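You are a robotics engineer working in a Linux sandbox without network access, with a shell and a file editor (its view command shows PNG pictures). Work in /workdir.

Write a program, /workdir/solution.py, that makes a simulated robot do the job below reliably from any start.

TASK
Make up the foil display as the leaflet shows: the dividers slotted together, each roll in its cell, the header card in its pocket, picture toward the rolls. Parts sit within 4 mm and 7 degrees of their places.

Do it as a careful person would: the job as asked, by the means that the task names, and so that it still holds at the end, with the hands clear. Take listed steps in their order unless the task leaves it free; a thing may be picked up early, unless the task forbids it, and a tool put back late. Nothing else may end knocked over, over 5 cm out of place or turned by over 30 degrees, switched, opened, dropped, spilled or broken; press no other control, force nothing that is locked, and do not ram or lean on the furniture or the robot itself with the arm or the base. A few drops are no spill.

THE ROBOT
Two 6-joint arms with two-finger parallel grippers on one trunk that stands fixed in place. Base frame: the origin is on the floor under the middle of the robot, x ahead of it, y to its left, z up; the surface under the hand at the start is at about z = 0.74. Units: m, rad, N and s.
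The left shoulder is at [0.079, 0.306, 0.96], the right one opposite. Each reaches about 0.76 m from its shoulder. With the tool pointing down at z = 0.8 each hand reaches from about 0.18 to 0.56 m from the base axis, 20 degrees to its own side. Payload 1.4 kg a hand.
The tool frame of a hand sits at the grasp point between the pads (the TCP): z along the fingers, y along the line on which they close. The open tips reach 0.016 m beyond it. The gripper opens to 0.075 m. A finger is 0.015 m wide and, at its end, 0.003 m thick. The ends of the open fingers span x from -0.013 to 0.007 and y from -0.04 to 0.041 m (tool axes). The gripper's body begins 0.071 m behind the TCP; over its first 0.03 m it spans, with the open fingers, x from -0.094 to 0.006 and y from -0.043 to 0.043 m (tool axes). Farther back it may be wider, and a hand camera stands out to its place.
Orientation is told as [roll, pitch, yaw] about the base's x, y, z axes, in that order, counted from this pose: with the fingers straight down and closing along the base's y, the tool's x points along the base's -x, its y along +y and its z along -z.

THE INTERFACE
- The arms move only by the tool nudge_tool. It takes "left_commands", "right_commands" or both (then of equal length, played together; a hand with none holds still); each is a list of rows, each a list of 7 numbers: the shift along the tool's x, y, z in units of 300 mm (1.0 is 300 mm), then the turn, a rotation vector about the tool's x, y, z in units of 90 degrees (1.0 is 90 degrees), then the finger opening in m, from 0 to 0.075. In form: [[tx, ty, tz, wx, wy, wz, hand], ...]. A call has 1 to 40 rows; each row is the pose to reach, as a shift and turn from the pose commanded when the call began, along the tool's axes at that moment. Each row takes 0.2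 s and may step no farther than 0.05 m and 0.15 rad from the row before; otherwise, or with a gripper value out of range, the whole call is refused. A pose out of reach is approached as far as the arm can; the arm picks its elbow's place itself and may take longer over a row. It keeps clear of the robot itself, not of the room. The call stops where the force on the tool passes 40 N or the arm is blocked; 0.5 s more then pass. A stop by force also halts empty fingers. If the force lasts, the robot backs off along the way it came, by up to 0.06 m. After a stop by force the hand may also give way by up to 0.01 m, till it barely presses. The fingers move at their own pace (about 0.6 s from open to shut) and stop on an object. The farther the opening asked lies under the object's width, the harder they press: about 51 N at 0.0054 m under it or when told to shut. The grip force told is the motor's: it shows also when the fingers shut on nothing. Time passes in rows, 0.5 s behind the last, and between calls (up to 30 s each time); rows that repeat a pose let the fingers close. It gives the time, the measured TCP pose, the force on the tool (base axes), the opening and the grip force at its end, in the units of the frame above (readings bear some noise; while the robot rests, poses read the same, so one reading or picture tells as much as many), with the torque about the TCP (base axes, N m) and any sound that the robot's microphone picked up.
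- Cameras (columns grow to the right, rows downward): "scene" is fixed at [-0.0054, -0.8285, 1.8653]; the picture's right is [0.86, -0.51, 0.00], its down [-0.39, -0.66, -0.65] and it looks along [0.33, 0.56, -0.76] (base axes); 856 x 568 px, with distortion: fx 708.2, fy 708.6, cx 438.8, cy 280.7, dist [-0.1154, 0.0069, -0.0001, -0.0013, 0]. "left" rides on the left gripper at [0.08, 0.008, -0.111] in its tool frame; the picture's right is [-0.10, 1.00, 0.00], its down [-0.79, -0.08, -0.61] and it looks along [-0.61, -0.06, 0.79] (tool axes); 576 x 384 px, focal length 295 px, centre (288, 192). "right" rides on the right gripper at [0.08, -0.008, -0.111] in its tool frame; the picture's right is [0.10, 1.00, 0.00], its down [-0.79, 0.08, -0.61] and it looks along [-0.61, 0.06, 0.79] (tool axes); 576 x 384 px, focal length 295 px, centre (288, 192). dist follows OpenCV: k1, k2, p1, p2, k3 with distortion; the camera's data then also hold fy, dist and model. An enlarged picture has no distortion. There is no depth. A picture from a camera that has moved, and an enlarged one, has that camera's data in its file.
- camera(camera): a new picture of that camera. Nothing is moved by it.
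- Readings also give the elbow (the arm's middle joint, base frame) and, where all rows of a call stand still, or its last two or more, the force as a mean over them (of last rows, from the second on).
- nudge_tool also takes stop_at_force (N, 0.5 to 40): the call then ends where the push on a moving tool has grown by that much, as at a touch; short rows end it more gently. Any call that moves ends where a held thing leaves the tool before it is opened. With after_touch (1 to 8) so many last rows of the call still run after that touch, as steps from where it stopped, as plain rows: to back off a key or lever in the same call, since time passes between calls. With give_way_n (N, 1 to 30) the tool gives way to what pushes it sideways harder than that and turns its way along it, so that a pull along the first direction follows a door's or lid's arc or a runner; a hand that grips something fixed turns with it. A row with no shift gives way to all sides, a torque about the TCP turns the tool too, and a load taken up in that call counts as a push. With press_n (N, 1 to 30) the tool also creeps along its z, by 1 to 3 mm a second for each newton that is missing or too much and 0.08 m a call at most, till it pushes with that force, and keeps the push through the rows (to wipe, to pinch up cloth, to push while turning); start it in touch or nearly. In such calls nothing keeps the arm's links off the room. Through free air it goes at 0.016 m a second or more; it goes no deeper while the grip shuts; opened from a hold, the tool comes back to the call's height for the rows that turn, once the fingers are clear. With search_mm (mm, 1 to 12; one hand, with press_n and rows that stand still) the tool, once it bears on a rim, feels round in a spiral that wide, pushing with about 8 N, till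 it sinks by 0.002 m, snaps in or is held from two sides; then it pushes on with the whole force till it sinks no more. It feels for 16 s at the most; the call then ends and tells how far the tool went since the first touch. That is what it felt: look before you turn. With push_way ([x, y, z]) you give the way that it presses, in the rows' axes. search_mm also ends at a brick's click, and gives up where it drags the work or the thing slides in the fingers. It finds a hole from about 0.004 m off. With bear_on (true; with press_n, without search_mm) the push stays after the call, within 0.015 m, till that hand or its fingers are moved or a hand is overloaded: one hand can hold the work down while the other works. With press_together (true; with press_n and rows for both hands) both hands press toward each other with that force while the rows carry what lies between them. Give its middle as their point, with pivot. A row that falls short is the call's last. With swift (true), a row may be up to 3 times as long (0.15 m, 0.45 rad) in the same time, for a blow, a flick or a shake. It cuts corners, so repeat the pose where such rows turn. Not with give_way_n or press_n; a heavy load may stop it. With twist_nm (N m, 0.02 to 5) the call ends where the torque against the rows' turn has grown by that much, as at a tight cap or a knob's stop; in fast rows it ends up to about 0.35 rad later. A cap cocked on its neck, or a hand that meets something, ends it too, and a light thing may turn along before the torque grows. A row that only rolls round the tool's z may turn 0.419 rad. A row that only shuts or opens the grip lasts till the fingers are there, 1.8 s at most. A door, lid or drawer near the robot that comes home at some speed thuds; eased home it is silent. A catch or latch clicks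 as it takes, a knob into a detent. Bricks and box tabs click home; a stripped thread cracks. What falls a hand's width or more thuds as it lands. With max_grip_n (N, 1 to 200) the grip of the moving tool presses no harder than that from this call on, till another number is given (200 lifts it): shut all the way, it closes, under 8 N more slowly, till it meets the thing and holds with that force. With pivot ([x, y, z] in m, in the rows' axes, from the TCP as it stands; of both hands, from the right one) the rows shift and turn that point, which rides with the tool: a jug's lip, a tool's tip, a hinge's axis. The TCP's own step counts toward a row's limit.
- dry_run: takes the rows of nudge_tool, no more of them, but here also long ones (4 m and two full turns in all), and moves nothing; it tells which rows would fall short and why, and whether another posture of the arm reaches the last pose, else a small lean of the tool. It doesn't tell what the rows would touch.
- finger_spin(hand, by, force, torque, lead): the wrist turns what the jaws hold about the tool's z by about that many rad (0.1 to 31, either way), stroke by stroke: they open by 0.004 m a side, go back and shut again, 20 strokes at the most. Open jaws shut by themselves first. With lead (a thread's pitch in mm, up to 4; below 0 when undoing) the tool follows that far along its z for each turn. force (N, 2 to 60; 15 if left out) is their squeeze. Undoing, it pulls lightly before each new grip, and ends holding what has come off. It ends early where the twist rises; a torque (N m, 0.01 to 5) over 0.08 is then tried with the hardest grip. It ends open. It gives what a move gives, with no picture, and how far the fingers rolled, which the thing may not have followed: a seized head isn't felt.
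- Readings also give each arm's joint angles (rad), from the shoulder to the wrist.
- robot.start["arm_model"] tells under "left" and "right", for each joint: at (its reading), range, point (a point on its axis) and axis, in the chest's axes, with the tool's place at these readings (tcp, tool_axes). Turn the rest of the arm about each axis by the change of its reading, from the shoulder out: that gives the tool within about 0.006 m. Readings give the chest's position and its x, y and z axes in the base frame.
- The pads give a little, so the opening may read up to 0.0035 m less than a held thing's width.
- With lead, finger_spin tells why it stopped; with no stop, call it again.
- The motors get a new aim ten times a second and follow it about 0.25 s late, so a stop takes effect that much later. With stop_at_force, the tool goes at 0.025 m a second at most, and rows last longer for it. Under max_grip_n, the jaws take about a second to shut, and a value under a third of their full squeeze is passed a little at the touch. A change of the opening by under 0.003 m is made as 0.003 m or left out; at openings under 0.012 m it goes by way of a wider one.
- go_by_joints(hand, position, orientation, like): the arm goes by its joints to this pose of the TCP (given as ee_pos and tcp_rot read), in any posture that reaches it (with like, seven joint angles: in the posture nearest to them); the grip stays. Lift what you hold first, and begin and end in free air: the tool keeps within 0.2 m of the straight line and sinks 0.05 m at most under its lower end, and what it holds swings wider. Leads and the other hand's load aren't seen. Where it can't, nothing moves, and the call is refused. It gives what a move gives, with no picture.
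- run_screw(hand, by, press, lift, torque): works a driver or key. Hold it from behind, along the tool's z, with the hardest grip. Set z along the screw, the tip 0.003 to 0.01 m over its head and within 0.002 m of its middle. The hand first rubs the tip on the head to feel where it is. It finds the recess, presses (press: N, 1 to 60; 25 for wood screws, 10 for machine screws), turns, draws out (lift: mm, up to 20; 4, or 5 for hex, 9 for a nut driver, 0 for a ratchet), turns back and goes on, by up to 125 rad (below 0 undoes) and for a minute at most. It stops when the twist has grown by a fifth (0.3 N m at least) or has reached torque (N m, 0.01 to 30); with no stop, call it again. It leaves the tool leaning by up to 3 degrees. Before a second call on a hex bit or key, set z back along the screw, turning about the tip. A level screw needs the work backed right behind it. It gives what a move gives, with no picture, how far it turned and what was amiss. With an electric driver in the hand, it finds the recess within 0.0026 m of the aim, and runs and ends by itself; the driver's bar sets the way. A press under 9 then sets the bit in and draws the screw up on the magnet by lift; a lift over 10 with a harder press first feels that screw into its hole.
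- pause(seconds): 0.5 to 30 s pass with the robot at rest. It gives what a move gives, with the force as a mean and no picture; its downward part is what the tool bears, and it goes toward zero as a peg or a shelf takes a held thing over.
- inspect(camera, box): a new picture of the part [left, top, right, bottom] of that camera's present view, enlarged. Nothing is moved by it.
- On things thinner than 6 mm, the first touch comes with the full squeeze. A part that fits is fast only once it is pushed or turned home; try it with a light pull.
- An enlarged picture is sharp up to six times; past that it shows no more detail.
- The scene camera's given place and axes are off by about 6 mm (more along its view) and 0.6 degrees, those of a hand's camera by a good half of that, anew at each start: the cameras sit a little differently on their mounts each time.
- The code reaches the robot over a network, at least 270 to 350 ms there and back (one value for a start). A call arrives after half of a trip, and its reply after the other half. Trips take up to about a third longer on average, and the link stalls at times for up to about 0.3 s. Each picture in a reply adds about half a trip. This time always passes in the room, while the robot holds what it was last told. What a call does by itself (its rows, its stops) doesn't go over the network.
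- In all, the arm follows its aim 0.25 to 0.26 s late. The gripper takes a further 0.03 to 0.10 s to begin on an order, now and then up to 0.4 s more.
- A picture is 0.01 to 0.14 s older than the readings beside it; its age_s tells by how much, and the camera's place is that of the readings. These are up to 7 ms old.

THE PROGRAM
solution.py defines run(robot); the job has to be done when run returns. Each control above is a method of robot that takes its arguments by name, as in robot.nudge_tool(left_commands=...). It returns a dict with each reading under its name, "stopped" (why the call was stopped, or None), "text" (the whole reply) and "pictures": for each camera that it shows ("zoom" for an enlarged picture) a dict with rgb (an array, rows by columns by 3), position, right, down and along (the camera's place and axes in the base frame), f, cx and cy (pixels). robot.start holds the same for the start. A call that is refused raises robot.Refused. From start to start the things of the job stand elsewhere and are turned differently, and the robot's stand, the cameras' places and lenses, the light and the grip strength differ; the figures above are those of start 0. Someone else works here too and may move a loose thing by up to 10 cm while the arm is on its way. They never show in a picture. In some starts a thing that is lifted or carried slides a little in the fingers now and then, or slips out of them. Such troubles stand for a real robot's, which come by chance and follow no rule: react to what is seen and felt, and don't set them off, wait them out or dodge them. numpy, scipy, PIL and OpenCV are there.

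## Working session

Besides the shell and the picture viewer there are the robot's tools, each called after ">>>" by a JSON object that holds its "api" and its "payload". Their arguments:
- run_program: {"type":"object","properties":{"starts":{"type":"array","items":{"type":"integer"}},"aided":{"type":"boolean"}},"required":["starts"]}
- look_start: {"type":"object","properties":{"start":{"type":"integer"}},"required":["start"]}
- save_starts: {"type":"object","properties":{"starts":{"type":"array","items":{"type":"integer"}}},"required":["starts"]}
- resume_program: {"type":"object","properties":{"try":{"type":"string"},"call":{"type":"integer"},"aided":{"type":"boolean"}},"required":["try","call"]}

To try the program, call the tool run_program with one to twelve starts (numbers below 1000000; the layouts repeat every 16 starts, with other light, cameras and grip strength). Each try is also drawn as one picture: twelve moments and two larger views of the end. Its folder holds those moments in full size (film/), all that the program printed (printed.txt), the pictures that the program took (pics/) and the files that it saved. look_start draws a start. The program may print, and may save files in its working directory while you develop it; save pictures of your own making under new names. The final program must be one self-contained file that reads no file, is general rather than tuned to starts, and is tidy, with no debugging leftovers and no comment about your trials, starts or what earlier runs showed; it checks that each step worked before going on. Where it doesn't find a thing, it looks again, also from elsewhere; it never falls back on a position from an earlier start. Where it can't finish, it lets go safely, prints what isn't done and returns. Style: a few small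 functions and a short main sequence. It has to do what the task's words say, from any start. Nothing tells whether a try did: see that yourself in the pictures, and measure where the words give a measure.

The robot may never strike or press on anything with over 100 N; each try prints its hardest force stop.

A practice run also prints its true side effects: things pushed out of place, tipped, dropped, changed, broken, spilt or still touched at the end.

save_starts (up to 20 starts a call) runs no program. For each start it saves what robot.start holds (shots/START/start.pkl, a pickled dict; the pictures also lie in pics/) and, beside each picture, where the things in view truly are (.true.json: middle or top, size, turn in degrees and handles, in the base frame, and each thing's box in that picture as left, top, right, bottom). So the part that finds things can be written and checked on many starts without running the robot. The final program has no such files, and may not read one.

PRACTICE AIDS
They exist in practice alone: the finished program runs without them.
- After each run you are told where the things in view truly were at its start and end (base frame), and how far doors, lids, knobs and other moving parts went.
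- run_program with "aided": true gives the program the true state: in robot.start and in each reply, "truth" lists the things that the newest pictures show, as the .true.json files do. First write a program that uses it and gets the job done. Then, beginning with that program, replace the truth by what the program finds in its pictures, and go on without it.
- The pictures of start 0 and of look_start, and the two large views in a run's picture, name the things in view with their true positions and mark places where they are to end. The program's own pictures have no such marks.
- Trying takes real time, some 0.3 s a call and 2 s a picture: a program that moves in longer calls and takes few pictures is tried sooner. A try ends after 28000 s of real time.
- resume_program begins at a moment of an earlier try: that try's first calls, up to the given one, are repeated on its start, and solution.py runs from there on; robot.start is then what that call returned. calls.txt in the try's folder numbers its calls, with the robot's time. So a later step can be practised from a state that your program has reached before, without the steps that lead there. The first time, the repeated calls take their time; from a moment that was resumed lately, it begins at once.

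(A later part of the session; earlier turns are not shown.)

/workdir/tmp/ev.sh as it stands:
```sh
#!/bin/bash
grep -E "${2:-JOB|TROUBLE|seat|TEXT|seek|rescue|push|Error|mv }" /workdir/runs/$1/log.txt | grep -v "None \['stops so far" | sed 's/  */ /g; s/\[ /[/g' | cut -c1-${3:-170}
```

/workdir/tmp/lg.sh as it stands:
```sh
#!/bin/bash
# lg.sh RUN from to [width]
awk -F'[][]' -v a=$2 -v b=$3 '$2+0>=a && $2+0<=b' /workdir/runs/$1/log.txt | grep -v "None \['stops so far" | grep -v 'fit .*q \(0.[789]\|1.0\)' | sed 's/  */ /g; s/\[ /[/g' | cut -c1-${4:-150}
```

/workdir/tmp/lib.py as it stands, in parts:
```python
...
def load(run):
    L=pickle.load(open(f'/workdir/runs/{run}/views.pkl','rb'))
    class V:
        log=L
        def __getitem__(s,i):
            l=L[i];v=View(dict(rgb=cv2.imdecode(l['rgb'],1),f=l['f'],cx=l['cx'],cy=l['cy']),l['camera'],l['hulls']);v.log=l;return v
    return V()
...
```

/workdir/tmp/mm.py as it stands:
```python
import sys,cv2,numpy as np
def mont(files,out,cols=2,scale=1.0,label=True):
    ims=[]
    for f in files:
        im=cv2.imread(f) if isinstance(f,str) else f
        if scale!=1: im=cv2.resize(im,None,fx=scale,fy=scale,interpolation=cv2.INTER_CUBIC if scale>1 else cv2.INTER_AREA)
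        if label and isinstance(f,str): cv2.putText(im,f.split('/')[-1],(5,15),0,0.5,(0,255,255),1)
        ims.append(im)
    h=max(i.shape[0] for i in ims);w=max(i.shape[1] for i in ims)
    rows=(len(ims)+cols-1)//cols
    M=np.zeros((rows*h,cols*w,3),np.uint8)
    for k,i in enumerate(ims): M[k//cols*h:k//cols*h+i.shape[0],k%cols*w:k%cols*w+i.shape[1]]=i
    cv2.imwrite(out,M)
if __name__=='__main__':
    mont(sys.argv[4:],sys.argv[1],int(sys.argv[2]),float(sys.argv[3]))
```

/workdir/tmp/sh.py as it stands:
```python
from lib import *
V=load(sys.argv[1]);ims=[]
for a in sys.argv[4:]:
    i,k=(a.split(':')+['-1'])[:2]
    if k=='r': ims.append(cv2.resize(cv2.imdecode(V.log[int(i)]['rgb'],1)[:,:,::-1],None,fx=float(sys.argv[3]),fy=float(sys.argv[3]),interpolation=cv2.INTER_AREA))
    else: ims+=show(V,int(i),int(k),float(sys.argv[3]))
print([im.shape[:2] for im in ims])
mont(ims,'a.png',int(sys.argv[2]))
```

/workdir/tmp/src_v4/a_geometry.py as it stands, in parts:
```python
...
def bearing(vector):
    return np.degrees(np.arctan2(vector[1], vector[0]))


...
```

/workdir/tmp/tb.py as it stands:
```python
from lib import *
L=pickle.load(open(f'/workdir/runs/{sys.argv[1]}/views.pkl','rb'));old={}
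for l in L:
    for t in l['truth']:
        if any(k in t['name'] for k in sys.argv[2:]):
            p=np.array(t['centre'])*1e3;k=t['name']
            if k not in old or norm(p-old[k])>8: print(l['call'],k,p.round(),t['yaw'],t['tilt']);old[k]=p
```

>>> {"api": "run_program", "payload": {"starts": [25,28,30,29,31,32], "aided": true}}

```text
start 25: the program ran to its end; ended at 1384 s after 605 calls; force stops 0; side effects: none; picture: runs/039_start25/film.png
truly, at the start (base frame, m): display box middle [0.447, -0.025, 0.762], turned -125.0 degrees; slotted divider middle [0.313, 0.302, 0.766], turned -116.0 degrees; slotted divider middle [0.353, 0.282, 0.766], turned -116.0 degrees; slotted divider middle [0.394, 0.263, 0.766], turned -116.0 degrees; slotted divider middle [0.434, 0.243, 0.766], turned -116.0 degrees; header card middle [0.473, 0.225, 0.821], turned -116.0 degrees; gold foil roll middle [0.488, -0.353, 0.772], turned -76.0 degrees; silver foil roll middle [0.391, -0.158, 0.772], turned -93.0 degrees; orange foil roll middle [0.566, -0.25, 0.772], turned -76.0 degrees; red foil roll middle [0.285, -0.312, 0.772], turned -67.0 degrees; pink foil roll middle [0.583, -0.05, 0.772], turned -118.0 degrees; purple foil roll middle [0.578, -0.163, 0.772], turned -68.0 degrees; blue foil roll middle [0.299, -0.222, 0.772], turned -98.0 degrees; green foil roll middle [0.662, -0.225, 0.772], turned -64.0 degrees; black foil roll middle [0.461, -0.181, 0.772], turned -118.0 degrees; small letter t block middle [0.37, 0.54, 0.752], turned -98.0 degrees
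truly, at the end (base frame, m): display box middle [0.443, -0.029, 0.762], turned -124.0 degrees; slotted divider middle [0.457, -0.038, 0.764], turned 56.0 degrees; slotted divider middle [0.421, -0.014, 0.764], turned 56.0 degrees; slotted divider middle [0.427, -0.044, 0.764], turned -34.0 degrees; slotted divider middle [0.451, -0.009, 0.764], turned -32.0 degrees; header card middle [0.496, -0.064, 0.819], turned -124.0 degrees; gold foil roll middle [0.497, -0.012, 0.776], turned -61.0 degrees; silver foil roll middle [0.476, -0.047, 0.776], turned -102.0 degrees; orange foil roll middle [0.449, -0.086, 0.776], turned -69.0 degrees; red foil roll middle [0.463, 0.011, 0.776], turned -49.0 degrees; pink foil roll middle [0.438, -0.026, 0.776], turned -135.0 degrees; purple foil roll middle [0.415, -0.061, 0.776], turned -70.0 degrees; blue foil roll middle [0.43, 0.033, 0.776], turned -109.0 degrees; green foil roll middle [0.404, -0.002, 0.776], turned -62.0 degrees; black foil roll middle [0.38, -0.037, 0.776], turned -127.0 degrees; slotted rest middle [0.397, 0.261, 0.749], turned -116.0 degrees
The display is made up.

start 28: the program ran to its end; ended at 1691 s after 749 calls; force stops 0; side effects: none; picture: runs/039_start28/film.png
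truly, at the start (base frame, m): display box middle [0.474, 0.005, 0.762], turned -90.0 degrees; slotted divider middle [0.438, 0.303, 0.766], turned -76.0 degrees; slotted divider middle [0.482, 0.314, 0.766], turned -76.0 degrees; slotted divider middle [0.526, 0.325, 0.766], turned -76.0 degrees; slotted divider middle [0.569, 0.336, 0.766], turned -76.0 degrees; header card middle [0.61, 0.347, 0.821], turned -76.0 degrees; gold foil roll middle [0.447, -0.254, 0.772], turned -103.0 degrees; silver foil roll middle [0.356, -0.113, 0.772], turned -78.0 degrees; orange foil roll middle [0.539, -0.198, 0.772], turned -80.0 degrees; red foil roll middle [0.32, -0.263, 0.772], turned -80.0 degrees; pink foil roll middle [0.628, 0.019, 0.772], turned -102.0 degrees; purple foil roll middle [0.458, -0.189, 0.772], turned -108.0 degrees; blue foil roll middle [0.369, -0.177, 0.772], turned -98.0 degrees; green foil roll middle [0.629, -0.219, 0.772], turned -126.0 degrees; black foil roll middle [0.504, -0.113, 0.772], turned -61.0 degrees; slotted rest middle [0.526, 0.325, 0.749], turned -76.0 degrees
truly, at the end (base frame, m): display box middle [0.47, 0.065, 0.762], turned -79.0 degrees; slotted divider middle [0.486, 0.068, 0.764], turned -79.0 degrees; slotted divider middle [0.445, 0.06, 0.764], turned -79.0 degrees; slotted divider middle [0.47, 0.043, 0.764], turned 11.0 degrees; slotted divider middle [0.461, 0.085, 0.764], turned 12.0 degrees; header card middle [0.533, 0.079, 0.819], turned -79.0 degrees; gold foil roll middle [0.497, 0.116, 0.776], turned -77.0 degrees; silver foil roll middle [0.505, 0.073, 0.776], turned -41.0 degrees; orange foil roll middle [0.517, 0.03, 0.776], turned -37.0 degrees; red foil roll middle [0.456, 0.105, 0.776], turned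 -29.0 degrees; pink foil roll middle [0.465, 0.062, 0.776], turned -78.0 degrees; purple foil roll middle [0.476, 0.022, 0.776], turned -66.0 degrees; blue foil roll middle [0.414, 0.099, 0.776], turned -61.0 degrees; green foil roll middle [0.424, 0.055, 0.776], turned -78.0 degrees; black foil roll middle [0.431, 0.015, 0.776], turned -27.0 degrees; slotted rest middle [0.516, 0.319, 0.749], turned -77.0 degrees
Trying again: the box is not where it was.
Trying again: the box and the rest cannot be brought within reach.
Trying again: the box and the rest cannot be brought within reach.
The display is made up.

start 30: the program ran to its end; ended at 385 s after 150 calls; force stops 0; side effects: none; picture: runs/039_start30/film.png
truly, at the start (base frame, m): display box middle [0.578, 0.012, 0.762], turned -117.0 degrees; slotted divider middle [0.418, 0.285, 0.766], turned -119.0 degrees; slotted divider middle [0.458, 0.263, 0.766], turned -119.0 degrees; slotted divider middle [0.497, 0.241, 0.766], turned -119.0 degrees; slotted divider middle [0.536, 0.22, 0.766], turned -119.0 degrees; header card middle [0.574, 0.199, 0.821], turned -119.0 degrees; gold foil roll middle [0.532, -0.343, 0.772], turned -117.0 degrees; silver foil roll middle [0.367, -0.155, 0.772], turned -114.0 degrees; orange foil roll middle [0.705, -0.119, 0.772], turned -86.0 degrees; red foil roll middle [0.365, -0.244, 0.772], turned -95.0 degrees; pink foil roll middle [0.645, -0.141, 0.772], turned -74.0 degrees; purple foil roll middle [0.609, -0.244, 0.772], turned -91.0 degrees; blue foil roll middle [0.47, -0.252, 0.772], turned -62.0 degrees; green foil roll middle [0.672, -0.286, 0.772], turned -96.0 degrees; black foil roll middle [0.518, -0.175, 0.772],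 turned -105.0 degrees; slotted rest middle [0.497, 0.241, 0.749], turned -119.0 degrees
truly, at the end (base frame, m): display box middle [0.631, 0.095, 0.762], turned -116.0 degrees; slotted divider middle [0.412, 0.295, 0.766], turned -118.0 degrees; slotted divider middle [0.452, 0.272, 0.766], turned -118.0 degrees; slotted divider middle [0.491, 0.25, 0.766], turned -118.0 degrees; slotted divider middle [0.531, 0.229, 0.766], turned -118.0 degrees; header card middle [0.566, 0.21, 0.821], turned -118.0 degrees; gold foil roll middle [0.532, -0.343, 0.772], turned -117.0 degrees; silver foil roll middle [0.367, -0.155, 0.772], turned -114.0 degrees; orange foil roll middle [0.705, -0.119, 0.772], turned -86.0 degrees; red foil roll middle [0.365, -0.244, 0.772], turned -95.0 degrees; pink foil roll middle [0.645, -0.141, 0.772], turned -74.0 degrees; purple foil roll middle [0.609, -0.244, 0.772], turned -91.0 degrees; blue foil roll middle [0.47, -0.252, 0.772], turned -62.0 degrees; green foil roll middle [0.672, -0.286, 0.772], turned -96.0 degrees; black foil roll middle [0.518, -0.175, 0.772], turned -105.0 degrees; slotted rest middle [0.491, 0.25, 0.749], turned -118.0 degrees
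Trying again: the box is not where it was.
Trying again: the box is not where it was.
Trying again: the box is not where it was.
Trying again: the box is not where it was.
Trying again: the box is not where it was.
Trying again: the box is not where it was.
Stopped: the divider 1 could not be put in.
Not put in: divider 1, divider 2, divider 3, divider 4, gold roll, silver roll, orange roll, red roll, pink roll, purple roll, blue roll, green roll, black roll, header card.

start 29: the program ran to its end; ended at 1333 s after 589 calls; force stops 0; side effects: none; picture: runs/039_start29/film.png
truly, at the start (base frame, m): display box middle [0.513, -0.01, 0.762], turned -119.0 degrees; slotted divider middle [0.446, 0.204, 0.766], turned -86.0 degrees; slotted divider middle [0.491, 0.207, 0.766], turned -86.0 degrees; slotted divider middle [0.536, 0.21, 0.766], turned -86.0 degrees; slotted divider middle [0.58, 0.213, 0.766], turned -86.0 degrees; header card middle [0.623, 0.216, 0.821], turned -86.0 degrees; gold foil roll middle [0.536, -0.339, 0.772], turned -91.0 degrees; silver foil roll middle [0.405, -0.149, 0.772], turned -120.0 degrees; orange foil roll middle [0.687, -0.249, 0.772], turned -120.0 degrees; red foil roll middle [0.438, -0.306, 0.772], turned -109.0 degrees; pink foil roll middle [0.618, -0.208, 0.772], turned -63.0 degrees; purple foil roll middle [0.543, -0.224, 0.772], turned -89.0 degrees; blue foil roll middle [0.336, -0.135, 0.772], turned -67.0 degrees; green foil roll middle [0.619, -0.3, 0.772], turned -119.0 degrees; black foil roll middle [0.54, -0.168, 0.772], turned -95.0 degrees; small letter t block middle [0.42, 0.54, 0.752], turned -98.0 degrees
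truly, at the end (base frame, m): display box middle [0.504, -0.022, 0.762], turned -114.0 degrees; slotted divider middle [0.518, -0.029, 0.764], turned -114.0 degrees; slotted divider middle [0.48, -0.011, 0.764], turned -114.0 degrees; slotted divider middle [0.49, -0.039, 0.764], turned -25.0 degrees; slotted divider middle [0.508, 0.0, 0.764], turned -24.0 degrees; header card middle [0.561, -0.049, 0.819], turned -114.0 degrees; gold foil roll middle [0.554, 0.003, 0.776], turned -64.0 degrees; silver foil roll middle [0.537, -0.034, 0.776], turned -127.0 degrees; orange foil roll middle [0.518, -0.076, 0.776], turned -147.0 degrees; red foil roll middle [0.516, 0.02, 0.776], turned -85.0 degrees; pink foil roll middle [0.497, -0.021, 0.776], turned -50.0 degrees; purple foil roll middle [0.48, -0.058, 0.776], turned -138.0 degrees; blue foil roll middle [0.478, 0.039, 0.776], turned -73.0 degrees; green foil roll middle [0.46, -0.001, 0.776], turned -98.0 degrees; black foil roll middle [0.443, -0.039, 0.776], turned -90.0 degrees; small letter t block middle [0.42, 0.54, 0.752], turned -98.0 degrees
The display is made up.

start 31: the program ran to its end; ended at 28 s after 15 calls; force stops 0; side effects: none; picture: runs/039_start31/film.png
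truly, at the start (base frame, m): display box middle [0.444, -0.084, 0.762], turned -110.0 degrees; slotted divider middle [0.394, 0.256, 0.766], turned -109.0 degrees; slotted divider middle [0.437, 0.241, 0.766], turned -109.0 degrees; slotted divider middle [0.479, 0.227, 0.766], turned -109.0 degrees; slotted divider middle [0.522, 0.212, 0.766], turned -109.0 degrees; header card middle [0.562, 0.198, 0.821], turned -109.0 degrees; gold foil roll middle [0.451, -0.378, 0.772], turned -80.0 degrees; silver foil roll middle [0.303, -0.12, 0.772], turned -80.0 degrees; orange foil roll middle [0.576, -0.266, 0.772], turned -78.0 degrees; red foil roll middle [0.304, -0.239, 0.772], turned -71.0 degrees; pink foil roll middle [0.586, -0.185, 0.772], turned -85.0 degrees; purple foil roll middle [0.452, -0.317, 0.772], turned -91.0 degrees; blue foil roll middle [0.371, -0.31, 0.772], turned -98.0 degrees; green foil roll middle [0.636, -0.377, 0.772], turned -64.0 degrees; black foil roll middle [0.46, -0.256, 0.772], turned -65.0 degrees; small letter t block middle [0.37, 0.49, 0.752], turned -98.0 degrees
truly, at the end (base frame, m): display box middle [0.444, -0.084, 0.762], turned -110.0 degrees; slotted divider middle [0.394, 0.256, 0.766], turned -109.0 degrees; slotted divider middle [0.437, 0.241, 0.766], turned -109.0 degrees; slotted divider middle [0.479, 0.227, 0.766], turned -109.0 degrees; slotted divider middle [0.522, 0.212, 0.766], turned -109.0 degrees; header card middle [0.562, 0.198, 0.821], turned -109.0 degrees; gold foil roll middle [0.451, -0.378, 0.772], turned -80.0 degrees; silver foil roll middle [0.303, -0.12, 0.772], turned -80.0 degrees; orange foil roll middle [0.576, -0.266, 0.772], turned -78.0 degrees; red foil roll middle [0.304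, -0.239, 0.772], turned -71.0 degrees; pink foil roll middle [0.586, -0.185, 0.772], turned -85.0 degrees; purple foil roll middle [0.452, -0.317, 0.772], turned -91.0 degrees; blue foil roll middle [0.371, -0.31, 0.772], turned -98.0 degrees; green foil roll middle [0.636, -0.377, 0.772], turned -64.0 degrees; black foil roll middle [0.46, -0.256, 0.772], turned -65.0 degrees; small letter t block middle [0.37, 0.49, 0.752], turned -98.0 degrees
Stopped: the right hand is held up.
Not put in: divider 1, divider 2, divider 3, divider 4, gold roll, silver roll, orange roll, red roll, pink roll, purple roll, blue roll, green roll, black roll, header card.

start 32: the program ran to its end; ended at 1829 s after 764 calls; force stops 0; side effects: none; picture: runs/039_start32/film.png
truly, at the start (base frame, m): display box middle [0.467, -0.068, 0.762], turned -76.0 degrees; slotted divider middle [0.436, 0.237, 0.766], turned -94.0 degrees; slotted divider middle [0.481, 0.233, 0.766], turned -94.0 degrees; slotted divider middle [0.526, 0.23, 0.766], turned -94.0 degrees; slotted divider middle [0.571, 0.227, 0.766], turned -94.0 degrees; header card middle [0.613, 0.224, 0.821], turned -94.0 degrees; gold foil roll middle [0.456, -0.346, 0.772], turned -104.0 degrees; silver foil roll middle [0.386, -0.201, 0.772], turned -101.0 degrees; orange foil roll middle [0.628, -0.21, 0.772], turned -84.0 degrees; red foil roll middle [0.331, -0.389, 0.772], turned -82.0 degrees; pink foil roll middle [0.608, -0.15, 0.772], turned -75.0 degrees; purple foil roll middle [0.545, -0.216, 0.772], turned -58.0 degrees; blue foil roll middle [0.311, -0.168, 0.772], turned -101.0 degrees; green foil roll middle [0.596, -0.386, 0.772], turned -122.0 degrees; black foil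 roll middle [0.45, -0.208, 0.772], turned -118.0 degrees; small letter t block middle [0.37, 0.49, 0.752], turned -98.0 degrees
truly, at the end (base frame, m): display box middle [0.456, -0.07, 0.762], turned -74.0 degrees; slotted divider middle [0.472, -0.065, 0.764], turned -74.0 degrees; slotted divider middle [0.431, -0.076, 0.764], turned -74.0 degrees; slotted divider middle [0.457, -0.091, 0.764], turned 15.0 degrees; slotted divider middle [0.446, -0.05, 0.764], turned 16.0 degrees; header card middle [0.521, -0.053, 0.819], turned -75.0 degrees; gold foil roll middle [0.479, -0.019, 0.776], turned -39.0 degrees; silver foil roll middle [0.491, -0.059, 0.776], turned -55.0 degrees; orange foil roll middle [0.503, -0.099, 0.776], turned 179.0 degrees; red foil roll middle [0.438, -0.029, 0.776], turned -6.0 degrees; pink foil roll middle [0.451, -0.071, 0.776], turned -28.0 degrees; purple foil roll middle [0.462, -0.111, 0.776], turned -7.0 degrees; blue foil roll middle [0.398, -0.041, 0.776], turned -68.0 degrees; green foil roll middle [0.409, -0.081, 0.776], turned -51.0 degrees; black foil roll middle [0.422, -0.122, 0.776], turned -76.0 degrees; small letter t block middle [0.37, 0.49, 0.752], turned -98.0 degrees
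Trying again: the gold roll is not where it was.
Trying again: something slipped from the right hand.
The display is made up.
```

```bash
cd /workdir; tmp/lg.sh 039_start31 0 20 260; echo; python3 tmp/tb.py 039_start30 box; tmp/ev.sh 039_start30 "calib|TROUBLE|grasped|fit box.*q 0.[0-5]|search|TEXT|mv " 190 | tail -32
```

```text
[3] search box 0 0.66 [428. -90.] -24
[3] fit box [0] q 0.47 moved [-10.6 1.4 -3.6 1.7 -0.5 2. ] 0.5s
[10] TEXT None ["right hand out of reach, approached as far as the arm can: row 9 (row 9: the arm would meet the robot's body; short by 0.01 m and 0.052 rad)"]
[10] mv r 13 to [238.8 -192.8 940. ] miss [4.6 5.4 -0.1] dj [1.4 4.9 -2.8 0.7 2.2 3.7] span 202 F [0.3 1.2 0.4] w 75.0
[11] TEXT None ["right hand out of reach, approached as far as the arm can: row 1 (row 1: the arm would meet the robot's body; short by 0.003 m and 0.035 rad)"]
[12] TEXT None ["right hand out of reach, approached as far as the arm can: row 1 (row 1: the arm would meet the robot's body; short by 0.004 m and 0.035 rad)"]
[13] TEXT None ["right hand out of reach, approached as far as the arm can: row 1 (row 1: the arm would meet the robot's body; short by 0.005 m and 0.035 rad)"]
[14] TEXT None ["right hand out of reach, approached as far as the arm can: row 1 (row 1: the arm would meet the robot's body; short by 0.004 m and 0.035 rad)"]

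3 display box [578.  12. 762.] -117.0 0
68 display box [631.  95. 762.] -116.0 0
[36] search rest 16 0.90 [492. 244.] -29
[58] grasped divider 1 w 2.0 [-0.7 -0.3 1.5 0.1 -0.5 -0.2]
[60] mv l 2 to [353.4 316.8 777.5] miss [13.6 -4.9 0.7] dj [0.2 0.2 -0.3 -2.5 -0.9 2. ] span 256 F [2.3 -2. -0.3] w 2.0 j [0. 17.4 134. 16.2 108.3 62. ]
[68] fit box [26] q 0.08 moved [3.7 2.5 0.4 0.6 -0. 0.4] 1.2s
[68] TROUBLE the box is not where it was
[76] search box 27 0.85 [636. 90.] -27
[76] fit box [27] q 0.48 moved [-0.8 2.9 -5.9 -1.3 6. -1. ] 1.2s
[79] search rest 28 0.87 [448. 272.] -29
[82] fit box [29] q 0.00 moved [0. 0. -0. 0. 0. -0.] 0.1s
[82] TROUBLE the box is not where it was
[90] search box 30 0.86 [632. 94.] -27
[90] fit box [30] q 0.40 moved [3.2 4.8 3.9 -0.5 1.6 -0.4] 1.1s
[93] search rest 31 0.87 [448. 272.] -29
[96] fit box [32] q 0.00 moved [0. 0. 0. 0. 0. 0.] 0.1s
[96] TROUBLE the box is not where it was
[104] search box 33 0.86 [632. 94.] -27
[104] fit box [33] q 0.38 moved [2.7 4.3 4.1 -0.5 1.4 -0.2] 1.1s
[107] search rest 34 0.87 [448. 272.] -29
[110] fit box [35] q 0.00 moved [0. 0. 0. -0. 0. -0.] 0.1s
[110] TROUBLE the box is not where it was
[118] search box 36 0.86 [632. 94.] -27
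[118] fit box [36] q 0.38 moved [3. 4.4 4.4 -0.6 1.4 -0.3] 1.2s
[121] search rest 37 0.86 [448. 272.] -29
[124] fit box [38] q 0.00 moved [-0. 0. 0. 0. 0. 0.] 0.1s
[124] TROUBLE the box is not where it was
[132] search box 39 0.85 [636. 94.] -27
[132] fit box [39] q 0.43 moved [4.2 7. 1.3 -0. 1.3 -0.2] 1.2s
[135] search rest 40 0.86 [448. 272.] -29
[138] fit box [41] q 0.00 moved [0. 0. 0. 0. 0. 0.] 0.1s
[138] TROUBLE the box is not where it was
[140] search rest 42 0.86 [448. 272.] -29
[149] search rest 43 0.85 [488. 252.] -29
```

```bash
cd /workdir && tmp/ev.sh 039_start28 "JOB divider|TROUBLE|grasped (box|divider 1)|TEXT|mv " 170 | head -40; python3 tmp/tb.py 039_start28 box rest;  echo; tmp/ev.sh 039_start32 "TROUBLE|TEXT|mv |STUCK|seek|rescue" 170 | head -20; python3 tmp/tb.py 039_start32 gold
```

```text
[46] JOB divider 1
[52] grasped divider 1 w 2.1 [-0.6 -0.2 1. -0.2 -0.2 0.3]
[62] TROUBLE the box is not where it was
[79] grasped divider 1 w 2.1 [-0.2 -0. 0.1 0.3 -0.1 0.2]
[92] grasped divider 1 w 2.1 [-1.5 -0.4 1.3 -0. -0.4 0.2]
[105] grasped divider 1 w 2.1 [-0.9 0.1 0.4 -0. -0.4 -0. ]
[118] grasped divider 1 w 2.1 [-0. -0.3 0.6 -0.2 -0. 0.2]
[131] grasped divider 1 w 2.1 [-0.6 0.1 1.6 0. -0.4 0. ]
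[138] TROUBLE the box and the rest cannot be brought within reach
[155] grasped divider 1 w 1.8 [0.6 -0.5 0.8 -0.2 -0.1 0.1]
[168] grasped divider 1 w 1.8 [-0.6 -0.2 0.5 -0. -0.1 0.3]
[181] grasped divider 1 w 2.1 [-0.4 0.2 1.3 0.2 -0.3 0.2]
[194] grasped divider 1 w 2.1 [-0.8 0.4 1.1 0.1 -0.3 -0.2]
[207] grasped divider 1 w 2.1 [-0.8 -0. 0.3 0.1 -0.3 0. ]
[214] TROUBLE the box and the rest cannot be brought within reach
[231] grasped divider 1 w 2.1 [-1.1 -0.6 0.5 -0.1 -0.2 0.2]
[244] grasped box w 3.8 [0.9 0.2 0.1 -0.2 0. 0. ]
[257] grasped divider 1 w 2.1 [-2. 0.3 1.1 0.2 -0.3 0.3]
[286] JOB divider 2
[315] JOB divider 3
[350] JOB divider 4
[734] mv l 23 to [404.4 304.5 763.3] miss [-13.2 -3.9 0.3] dj [0.1 -0.3 0.5 2.4 -0.6 1. ] span 337 F [-4.7 -2.3 3. ] w 6.3 j [0. 34.9 111.3 32.8 76.6 -73.4]
3 display box [474.   5. 762.] -90.0 0
3 slotted rest [526. 325. 749.] -76.0 0
59 slotted rest [439. 304. 749.] -76.0 0
62 display box [502.  69. 762.] -89.0 0
251 display box [458.  79. 762.] -69.0 0
737 slotted rest [516. 319. 749.] -77.0 0
748 display box [470.  65. 762.] -79.0 0

[51] mv l 11 to [334.4 251.1 776.6] miss [12.7 -0.4 0.4] dj [0.2 0.2 -0.4 -2.4 0.5 -0.5] span 259 F [4.3 1.8 0.8] w 1.9 j [6.8 19.1 132.7 25.2 69. -86.9]
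[165] STUCK [1. 5.7 1.4]
[193] STUCK [0.6 5.3 1.2]
[252] TROUBLE the gold roll is not where it was
[299] STUCK [0.1 0.2 8.9]
[312] STUCK [1.8 2.3 9.3]
[371] TEXT stopped in row 6 (right hand): the held thing left the tool; the commanded pose is now the measured one ['stopped in row 6 (right hand): the held thing left th
[371] TROUBLE something slipped from the right hand
[404] seek orange roll [647.9 -233.3 765. ] 0.94 [649.8 -236.5 760.8] [10. -0.2 -0. ] [('orange fo', array([651., -232., 758.]), -91.0, 90)]
[404] rescue right 54 None [644.3 -236.4 770.3] to [460. -370. 769.9]
[417] rescue right 54 -40.00000000000002 [457.1 -369.5 767.5] to [430. -370. 782.6]
[620] STUCK [3.7 2.3 9.2]
[677] STUCK [2.4 0.2 5.6]
[706] STUCK [5.3 2.3 6.9]
[749] mv l 22 to [403.9 251.4 765.5] miss [-16.3 -3.9 -1.8] dj [0.6 0.1 0.5 2.6 -0.7 0.7] span 327 F [-5.6 -0.1 3.4] w 5.7 j [8.3 32.2 114.4 30.4 74.7 -84.1]
20 gold foil roll [ 456. -346.  772.] -104.0 0
252 gold foil roll [ 398. -378.  772.] -104.0 0
283 gold foil roll [445.  22. 848.] -20.0 1
286 gold foil roll [445.  22. 816.] -20.0 1
302 gold foil roll [446.  25. 852.] -24.0 1
305 gold foil roll [445.  24. 819.] -24.0 1
308 gold foil roll [448.  26. 806.] -29.0 14
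311 gold foil roll [443.  16. 788.] -29.0 2
315 gold foil roll [439.  17. 854.] -27.0 0
318 gold foil roll [443.  19. 821.] -26.0 0
324 gold foil roll [442.  18. 807.] -26.0 1
327 gold foil roll [442.  18. 796.] -26.0 1
331 gold foil roll [442.  14. 776.] -26.0 0
763 gold foil roll [479. -19. 776.] -39.0 0
```

```bash
cd /workdir/tmp && python3 - <<'E'
from lib import *
np.set_printoptions(precision=1)
V=load('039_start28')
for l in V.log:
    if 40<l['call']<245:
        for f in l['fits']:
            if f['group'][0][0]=='rest':
                tr=[t for t in l['truth'] if 'rest' in t['name']];d=[t for t in l['truth'] if 'card' in t['name']]
                print(l['call'],f['where'][:3,3],'%.1f q %.2f'%(bearing(f['where'][:,0]),f['q']),'true',[np.array(t['centre'])*1e3 for t in tr],'cam',l['camera'][:3,3].round())
E
python3 sh.py 039_start30 2 0.9 26 29:r 27 28:r
```

```text
49 [519.6 329.2 738.9] 14.5 q 0.89 true [array([526., 325., 749.])] cam [413. 424. 911.]
59 [433.9 311.3 739.6] 14.7 q 0.88 true [array([439., 304., 749.])] cam [ 189.  304. 1052.]
73 [435.2 311.5 738.2] 14.1 q 0.87 true [array([439., 304., 749.])] cam [ 186.  306. 1120.]
73 [432.1 329.6 727.1] -76.8 q 0.18 true [array([439., 304., 749.])] cam [ 186.  306. 1120.]
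76 [431.9 306.4 739.6] 14.0 q 0.85 true [array([439., 304., 749.])] cam [324. 401. 909.]
86 [435.2 311.4 738.6] 14.0 q 0.89 true [array([439., 305., 749.])] cam [ 187.  304. 1052.]
89 [432.4 306.5 739.6] 13.8 q 0.86 true [array([439., 305., 749.])] cam [325. 403. 908.]
99 [434.6 312.  738.6] 14.0 q 0.80 true [array([438., 305., 749.])] cam [ 186.  304. 1051.]
102 [431.3 306.  739.5] 13.6 q 0.67 true [array([438., 305., 749.])] cam [324. 403. 908.]
112 [434.4 311.8 738.7] 14.0 q 0.80 true [array([438., 305., 749.])] cam [ 186.  304. 1051.]
115 [430.  307.5 740.2] 13.3 q 0.76 true [array([438., 305., 749.])] cam [324. 403. 908.]
125 [433.7 312.1 738.5] 13.7 q 0.81 true [array([437., 305., 749.])] cam [ 186.  305. 1052.]
128 [430.3 307.1 740.3] 13.6 q 0.81 true [array([437., 305., 749.])] cam [324. 405. 909.]
138 [433.8 311.7 738.6] 13.7 q 0.81 true [array([437., 305., 749.])] cam [ 186.  304. 1051.]
149 [433.6 312.  738.2] 13.5 q 0.79 true [array([437., 305., 749.])] cam [ 187.  305. 1120.]
149 [426.9 328.9 731.6] -77.5 q 0.17 true [array([437., 305., 749.])] cam [ 187.  305. 1120.]
152 [429.4 307.2 740. ] 13.5 q 0.77 true [array([437., 305., 749.])] cam [325. 402. 910.]
162 [432.8 312.1 738.2] 13.6 q 0.81 true [array([436., 305., 749.])] cam [ 186.  305. 1051.]
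165 [429.4 306.3 740. ] 12.7 q 0.77 true [array([436., 305., 749.])] cam [322. 404. 908.]
175 [432.5 311.8 738.5] 13.5 q 0.81 true [array([436., 305., 749.])] cam [ 185.  304. 1051.]
178 [429.5 306.3 738.9] 13.1 q 0.78 true [array([436., 305., 749.])] cam [323. 404. 908.]
188 [432.7 313.1 738.4] 13.7 q 0.82 true [array([436., 305., 749.])] cam [ 185.  305. 1052.]
191 [428.9 306.9 740.1] 13.3 q 0.78 true [array([436., 305., 749.])] cam [323. 405. 908.]
201 [431.9 311.7 738.2] 13.5 q 0.82 true [array([436., 305., 749.])] cam [ 185.  305. 1052.]
204 [428.8 306.4 739.4] 13.3 q 0.81 true [array([436., 305., 749.])] cam [322. 404. 908.]
214 [432.5 312.1 738.6] 13.5 q 0.81 true [array([435., 305., 749.])] cam [ 185.  304. 1051.]
225 [432.  312.7 738. ] 13.4 q 0.80 true [array([435., 305., 749.])] cam [ 185.  305. 1120.]
225 [424.4 330.2 733. ] -76.3 q 0.18 true [array([435., 305., 749.])] cam [ 185.  305. 1120.]
228 [428.9 307.2 739.4] 13.4 q 0.81 true [array([435., 305., 749.])] cam [324. 404. 909.]
238 [431.7 311.8 738.5] 13.6 q 0.81 true [array([435., 305., 749.])] cam [ 184.  305. 1051.]
[(346, 518), (346, 518), (346, 518), (346, 518)]
```

View /workdir/tmp/a.png

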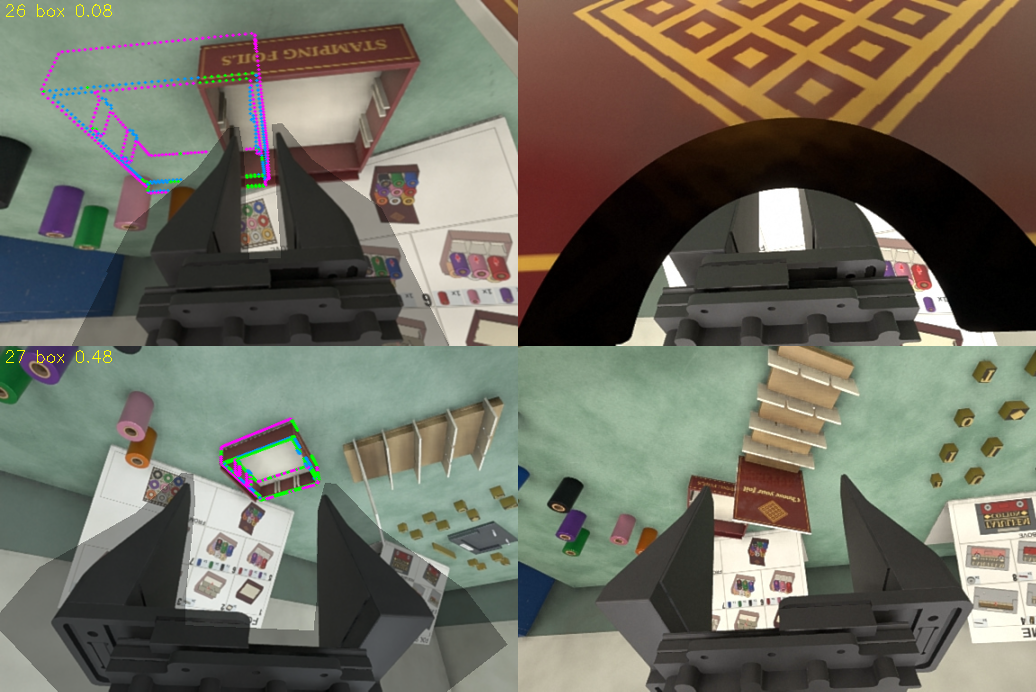

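```bash
cd /workdir && cat tmp/r5.py | head -20; tmp/lg.sh 039_start32 280 332 150 | grep -v "^\[[0-9]*\] fit box"; for r in runs/039*; do echo $(basename $r) $(grep -c STUCK $r/log.txt) $(grep -c lead $r/log.txt); done; tmp/ev.sh 039_start32 "calib|left \[|right \[" | tail -3
```

```text
from lib import *
import re
for run in sys.argv[1:]:
    V=load(run);L=open(f'/workdir/runs/{run}/log.txt').read().split('\n');E=[];rows=[]
    for n,l in enumerate(L):
        m=re.match(r'\[(\d+)\] lead (\w+) roll (\d+) \[([^\]]*)\].*F (.*)',l)
        if not m: continue
        ids=eval(re.search(r'\[\d+, \d+\]',L[n-1]).group());T={}
        for i in ids: T.update({t['name']:t for t in V.log[i]['truth']})
        k=COLOURS.index(m[2]);b=true_pose(T['display box'])@pose(MIDDLE + PITCH * (1 - k // 3), PITCH * (1 - k % 3), FLOOR, yaw=45)
        t=apply(inv(b),np.array(T[m[2]+' foil roll']['centre'])*1e3)-[0,0,32+int(m[3])];e=np.array(m[4].split(),float)
        est=e[:3]+apply(from_step(np.r_[0,0,0,e[3:]]),[0,0,32])-[0,0,32]
        rows.append((m[1],m[2],int(m[3]),e,t,est))
        if m[3]=='43': E.append(est-t)
    print(run,'est-true at 43',np.mean(E,0),np.std(E,0),len(E))
    for a,b in zip(rows,rows[1:]):
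        if a[2]==43 and b[2]==30: print('  ',a[0],a[1][:4].ljust(4),'est',a[3][:3],'tilt',a[3][3:5],'true',a[4].round(1),'-> %s'%('ok   ' if b[3][2]<3.5 else 'STUCK'),b[3][:3])
[284] lead gold roll 73 [-2.3 0.2 -0.3 0.7 1.2 0.3] grip [1.1 -0.1 1.1 -0.3 0.2 0. ] F 1.7
[287] lead gold roll 43 [-1.6 -0.2 -2.6 0. -0.2 0.5] grip [1.2 -0.4 1.3 -0.5 -0.4 0. ] F 1.9
[290] lead gold roll 43 [1.2 -1.2 1.5 -0. -1. 0.6] grip [1.3 -0.4 1.6 -0.6 -1. 0. ] F -0.7
[293] fit gold roll [130, 131] q 0.69 moved [0.1 -0. -0.1 0. -0.2 0. ] 0.6s
[293] lead gold roll 43 [1.8 1.3 1.9 0.4 -0.4 0.1] grip [1.3 -0.4 1.7 -0.6 -1.2 0. ] F -0.1
[296] lead gold roll 43 [0.4 0.1 -0.9 -0.3 0.1 0.2] grip [1.3 -0.4 1.7 -0.6 -1.3 0. ] F 0.2
[299] fit gold roll [134, 135] q 0.45 moved [1.3 0.5 -1.4 -0.3 1.4 0.1] 0.3s
[299] fit gold roll [134, 135] q 0.69 moved [-1.1 0.1 -0.3 -0.9 5.9 0.3] 1.5s
[299] lead gold roll 30 [0.1 0.2 8.9 0.7 4.6 0. ] grip [-3. 0.5 2. 0.3 4.6 0.1] F 14.2
[299] STUCK [0.1 0.2 8.9]
[303] lead gold roll 73 [1.1 -0.5 4.4 0.1 -0.2 -0.1] grip [-3.4 0.5 1.6 0.3 4.9 0.1] F 0.0
[306] lead gold roll 43 [0.3 0.5 0.4 -0.4 -0.5 0. ] grip [-3.5 0.3 1.7 0.1 4.6 0.1] F 0.6
[309] fit gold roll [140, 141] q 0.25 moved [0.8 0.1 -1.7 0.3 0.2 -0.2] 0.4s
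[309] fit gold roll [140, 141] q 0.62 moved [-1.7 0.1 -0.7 -0.5 15. 0.2] 1.4s
[309] lead gold roll 30 [-4.4 -0.1 0.4 0.3 13.9 0. ] grip [-15.2 0.9 4.1 0.7 19.6 0.1] F 0.0
[312] fit gold roll [142, 143] q 0.62 moved [0.9 -0.2 -1.5 -0.1 -0.2 0.1] 0.4s
[312] fit gold roll [142, 143] q 0.61 moved [0.8 -0.1 -1.6 -0.1 -0.3 0.1] 1.5s
[312] lead gold roll 21 [-1.8 -2.3 -9.3 -0. 2. -2.2] grip [-16.3 0.8 5.2 0.8 19.4 0. ] F -2.1
[312] STUCK [1.8 2.3 9.3]
[316] lead gold roll 73 [-2. 1.6 4.6 0.4 -0.5 -0.1] grip [-16.1 1.3 5.2 1.1 19.2 -0. ] F -0.2
[319] lead gold roll 43 [1.3 -0.8 1.6 -0.3 -0.4 0.1] grip [-16.3 0.9 5.7 1.1 19.2 -0.1] F 1.4
[322] lead gold roll 43 [0.2 0. -0.5 0. 0.2 -0. ] grip [-16.4 0.8 5.9 1.1 19.3 -0.1] F 0.6
[325] fit gold roll [150, 151] q 0.67 moved [0.1 -0.2 0.5 -0. 0. 0.1] 0.4s
[325] lead gold roll 30 [-0.2 0.2 0.1 0.1 0.1 0.1] grip [-16.4 0.7 5.3 1.2 19.4 -0.1] F 0.4
[328] fit gold roll [152, 153] q 0.56 moved [-0.2 0.1 0.3 -0.1 -0.2 0.1] 0.6s
[328] fit gold roll [152, 153] q 0.65 moved [-1.7 0.5 -1.3 0.3 0. -0.3] 1.5s
[328] lead gold roll 21 [-0.2 0.5 1. -0.4 0.2 0.2] grip [-15.3 0.8 7.1 0.7 19.4 0. ] F 0.1
[332] seat gold roll 0.73 [-1.2 -0.4 -0.1 0.9 -2.4 -0. ]
[332] JOB silver roll
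039_start25 0 99
039_start28 1 89
039_start29 0 81
039_start30 0 0
039_start31 0 0
039_start32 7 117
[34] calib miss 2.6 n 14 0.4s box [466.9 -69. ] 13.8
[34] right [-0.1 -0.2 1. 2.1 0.2 -2.6] mount [-1.3 2. -1.1] [0.1 0.4 0.1]
[34] left [-0.3 0.3 0.9 0.7 1. -1. ] mount [1.8 0.9 -5.6] [0.5 0.3 0.3]
```

```bash
cd /workdir/tmp && python3 r5.py 039_start32 039_start25 039_start28 039_start29 2>&1 | cut -c1-150
```

```text
039_start32 est-true at 43 [-0.19 -0.9   0.69] [0.36 0.74 0.51] 19
   296 gold est [ 0.4  0.1 -0.9] tilt [-0.3  0.1] true [ 0.6  1.9 -2.2] -> STUCK [0.1 0.2 8.9]
   306 gold est [0.3 0.5 0.4] tilt [-0.4 -0.5] true [ 0.3  2.9 -0.2] -> ok    [-4.4 -0.1  0.4]
   322 gold est [ 0.2  0.  -0.5] tilt [0.  0.2] true [ 0.2  0.8 -0.2] -> ok    [-0.2  0.2  0.1]
   351 silv est [-1.1 -0.3  1.2] tilt [ 0.1 -0.3] true [-1.1  0.4  0.8] -> ok    [ 0.  -1.  -1.1]
   452 oran est [-0.4  0.7 -1.3] tilt [ 0.1 -0.2] true [ 0.1  1.9 -2.2] -> ok    [ 0.5 -1.   0.2]
   478 red  est [ 0.3 -0.6 -0.6] tilt [ 0.4 -0.1] true [ 0.7 -0.7 -1.2] -> ok    [-0.4  0.4  0.1]
   507 pink est [ 0.7 -0.4  1.2] tilt [-0.3 -0.5] true [1.  0.4 0.8] -> ok    [ 0.5 -0.6  0. ]
   536 purp est [-0.4  0.5  0.1] tilt [-0.2 -0.4] true [-0.9  1.9 -0.2] -> ok    [ 0.1 -0.1 -1.7]
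   565 blue est [ 0.4 -0.3  0.3] tilt [-0.1 -0.3] true [ 0.3  0.6 -1.2] -> ok    [ 0.2  1.3 -0.6]
   591 gree est [0.8 0.1 0.5] tilt [ 0.3 -0.5] true [ 1.2 -0.2 -1.2] -> ok    [ 1.   0.5 -0.2]
   617 blac est [ 0.   0.5 -1.2] tilt [0.  0.5] true [ 0.5  0.7 -2.2] -> STUCK [3.7 2.3 9.2]
   627 blac est [-0.2  0.3  0.1] tilt [-0.1  0.1] true [ 0.5  0.7 -0.2] -> ok    [-0.6  1.2 -2.6]
039_start25 est-true at 43 [ 0.08 -0.48 -0.07] [0.73 0.86 0.9 ] 29
   246 gold est [0.  1.  0.1] tilt [0.1 0.2] true [-0.5  2.1  0.8] -> ok    [ 0.8  0.9 -0.3]
   284 silv est [ 0.5 -0.4  0.5] tilt [ 0.  -0.1] true [-0.1  0.9  1.8] -> ok    [ 0.4 -0.2  0.8]
   313 oran est [ 0.7 -0.6 -0.3] tilt [-0.1  0.2] true [-0.4 -0.2 -0.2] -> ok    [-0.1 -0.8 -0. ]
   342 red  est [-0.6  0.3 -0.4] tilt [-0.1  0.3] true [-0.5 -0.6 -0.2] -> ok    [ 0.3 -0.1 -0.1]
   386 pink est [-0.2  0.1  0.4] tilt [0.  0.3] true [ 0.4  0.  -0.2] -> ok    [-0.1 -0.2 -0.7]
   424 purp est [0.4 0.7 0.9] tilt [-0.  -0.2] true [-0.1  0.3  0.8] -> ok    [ 0.5  0.4 -0.8]
   453 blue est [-0.2 -1.  -1.2] tilt [-0.2  0.1] true [ 0.1 -1.4 -1.2] -> ok    [0.7 0.2 0.2]
   488 gree est [ 0.2  0.3 -0.5] tilt [-0.1 -0.2] true [ 1.5 -0.1 -1.2] -> ok    [-0.6 -0.1 -1.1]
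   520 blac est [-0.3 -0.7  0.5] tilt [-0.1 -0.3] true [-0.4  0.  -0.2] -> ok    [ 0.2 -1.2 -0.8]
039_start28 est-true at 43 [-0.45 -0.34  0.28] [0.55 0.82 0.67] 19
   402 gold est [-0.3 -0.3 -0.3] tilt [-0.9 -0. ] true [-0.4  1.4  0.8] -> ok    [ 0.6 -1.4 -0.1]
   437 silv est [-0.   0.5 -1.1] tilt [-0.2 -0.1] true [ 0.1  1.6 -1.2] -> ok    [0.4 0.1 1.7]
   466 oran est [0.8 0.3 1.5] tilt [ 0.1 -0.4] true [0.9 0.8 0.8] -> STUCK [5.7 2.1 9.1]
   485 oran est [ 0.3 -0.3  0.1] tilt [-0.  -0.1] true [ 1.7 -1.  -0.2] -> ok    [ 0.1 -0.1  0.2]
   517 red  est [-0.7 -0.1 -0.2] tilt [0.1 0.4] true [ 0.2  0.  -0.2] -> ok    [ 0.5 -0.9 -1.4]
   546 pink est [-0.5 -0.2 -0.6] tilt [0.2 0.3] true [ 0.5  0.1 -1.2] -> ok    [-0.6 -0.5 -1. ]
   578 purp est [-0.6 -0.7 -0.8] tilt [0.  0.4] true [-0.6  0.2 -2.2] -> ok    [-1.3 -0.6 -3.1]
   613 blue est [-0.3 -0.5 -0.5] tilt [ 0.5 -0.1] true [-0.1 -2.  -1.2] -> ok    [ 1.3 -0.2  0.8]
   642 gree est [ 0.  -0.4 -1.6] tilt [-0.2 -0.1] true [ 0.1 -0.1 -2.2] -> ok    [ 1.3 -0.7  1.5]
   674 blac est [ 0.1  0.3 -0.4] tilt [ 0.  -0.2] true [ 0.8  0.8 -1.2] -> ok    [ 1.1 -0.5 -1.4]
039_start29 est-true at 43 [-0.1  -0.8   0.19] [0.81 0.56 0.73] 12
   269 gold est [-0.5 -0.9  0.3] tilt [0.1 0.2] true [-1.7  0.5  0.8] -> ok    [ 1.2 -0.8  1.6]
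   298 silv est [ 0.1  0.2 -0.6] tilt [-0.2  0.3] true [ 0.6  2.2 -0.2] -> ok    [ 0.   0.  -0.4]
   327 oran est [ 0.9 -0.3 -0.7] tilt [-0.2 -0.1] true [ 1.5  0.5 -0.2] -> ok    [-0.9  0.5 -1.7]
   356 red  est [ 0.9 -0.1  0.8] tilt [0.2 0.5] true [1.1 0.2 0.8] -> ok    [-1.4 -0.  -4.4]
   388 pink est [0.9 0.  0.7] tilt [ 0.  -0.2] true [ 1.7  0.8 -0.2] -> ok    [ 0.3  0.4 -0.1]
   417 purp est [ 0.  -0.4 -0.5] tilt [0.1 0.3] true [ 0.7  0.2 -1.2] -> ok    [ 0.6 -0.5  0.9]
   446 blue est [-0.2  0.5 -1.1] tilt [ 0.3 -0.1] true [ 0.3 -0.1 -2.2] -> ok    [ 2.8 -0.2 -1.1]
   472 gree est [ 0.3 -0.1  0.1] tilt [ 0.1 -0.6] true [ 0.9  0.4 -1.2] -> ok    [ 0.9  0.1 -0. ]
   501 blac est [ 0.5  0.4 -0.6] tilt [0.  0.1] true [ 1.5  1.  -1.2] -> ok    [ 0.1  1.  -0.2]
```

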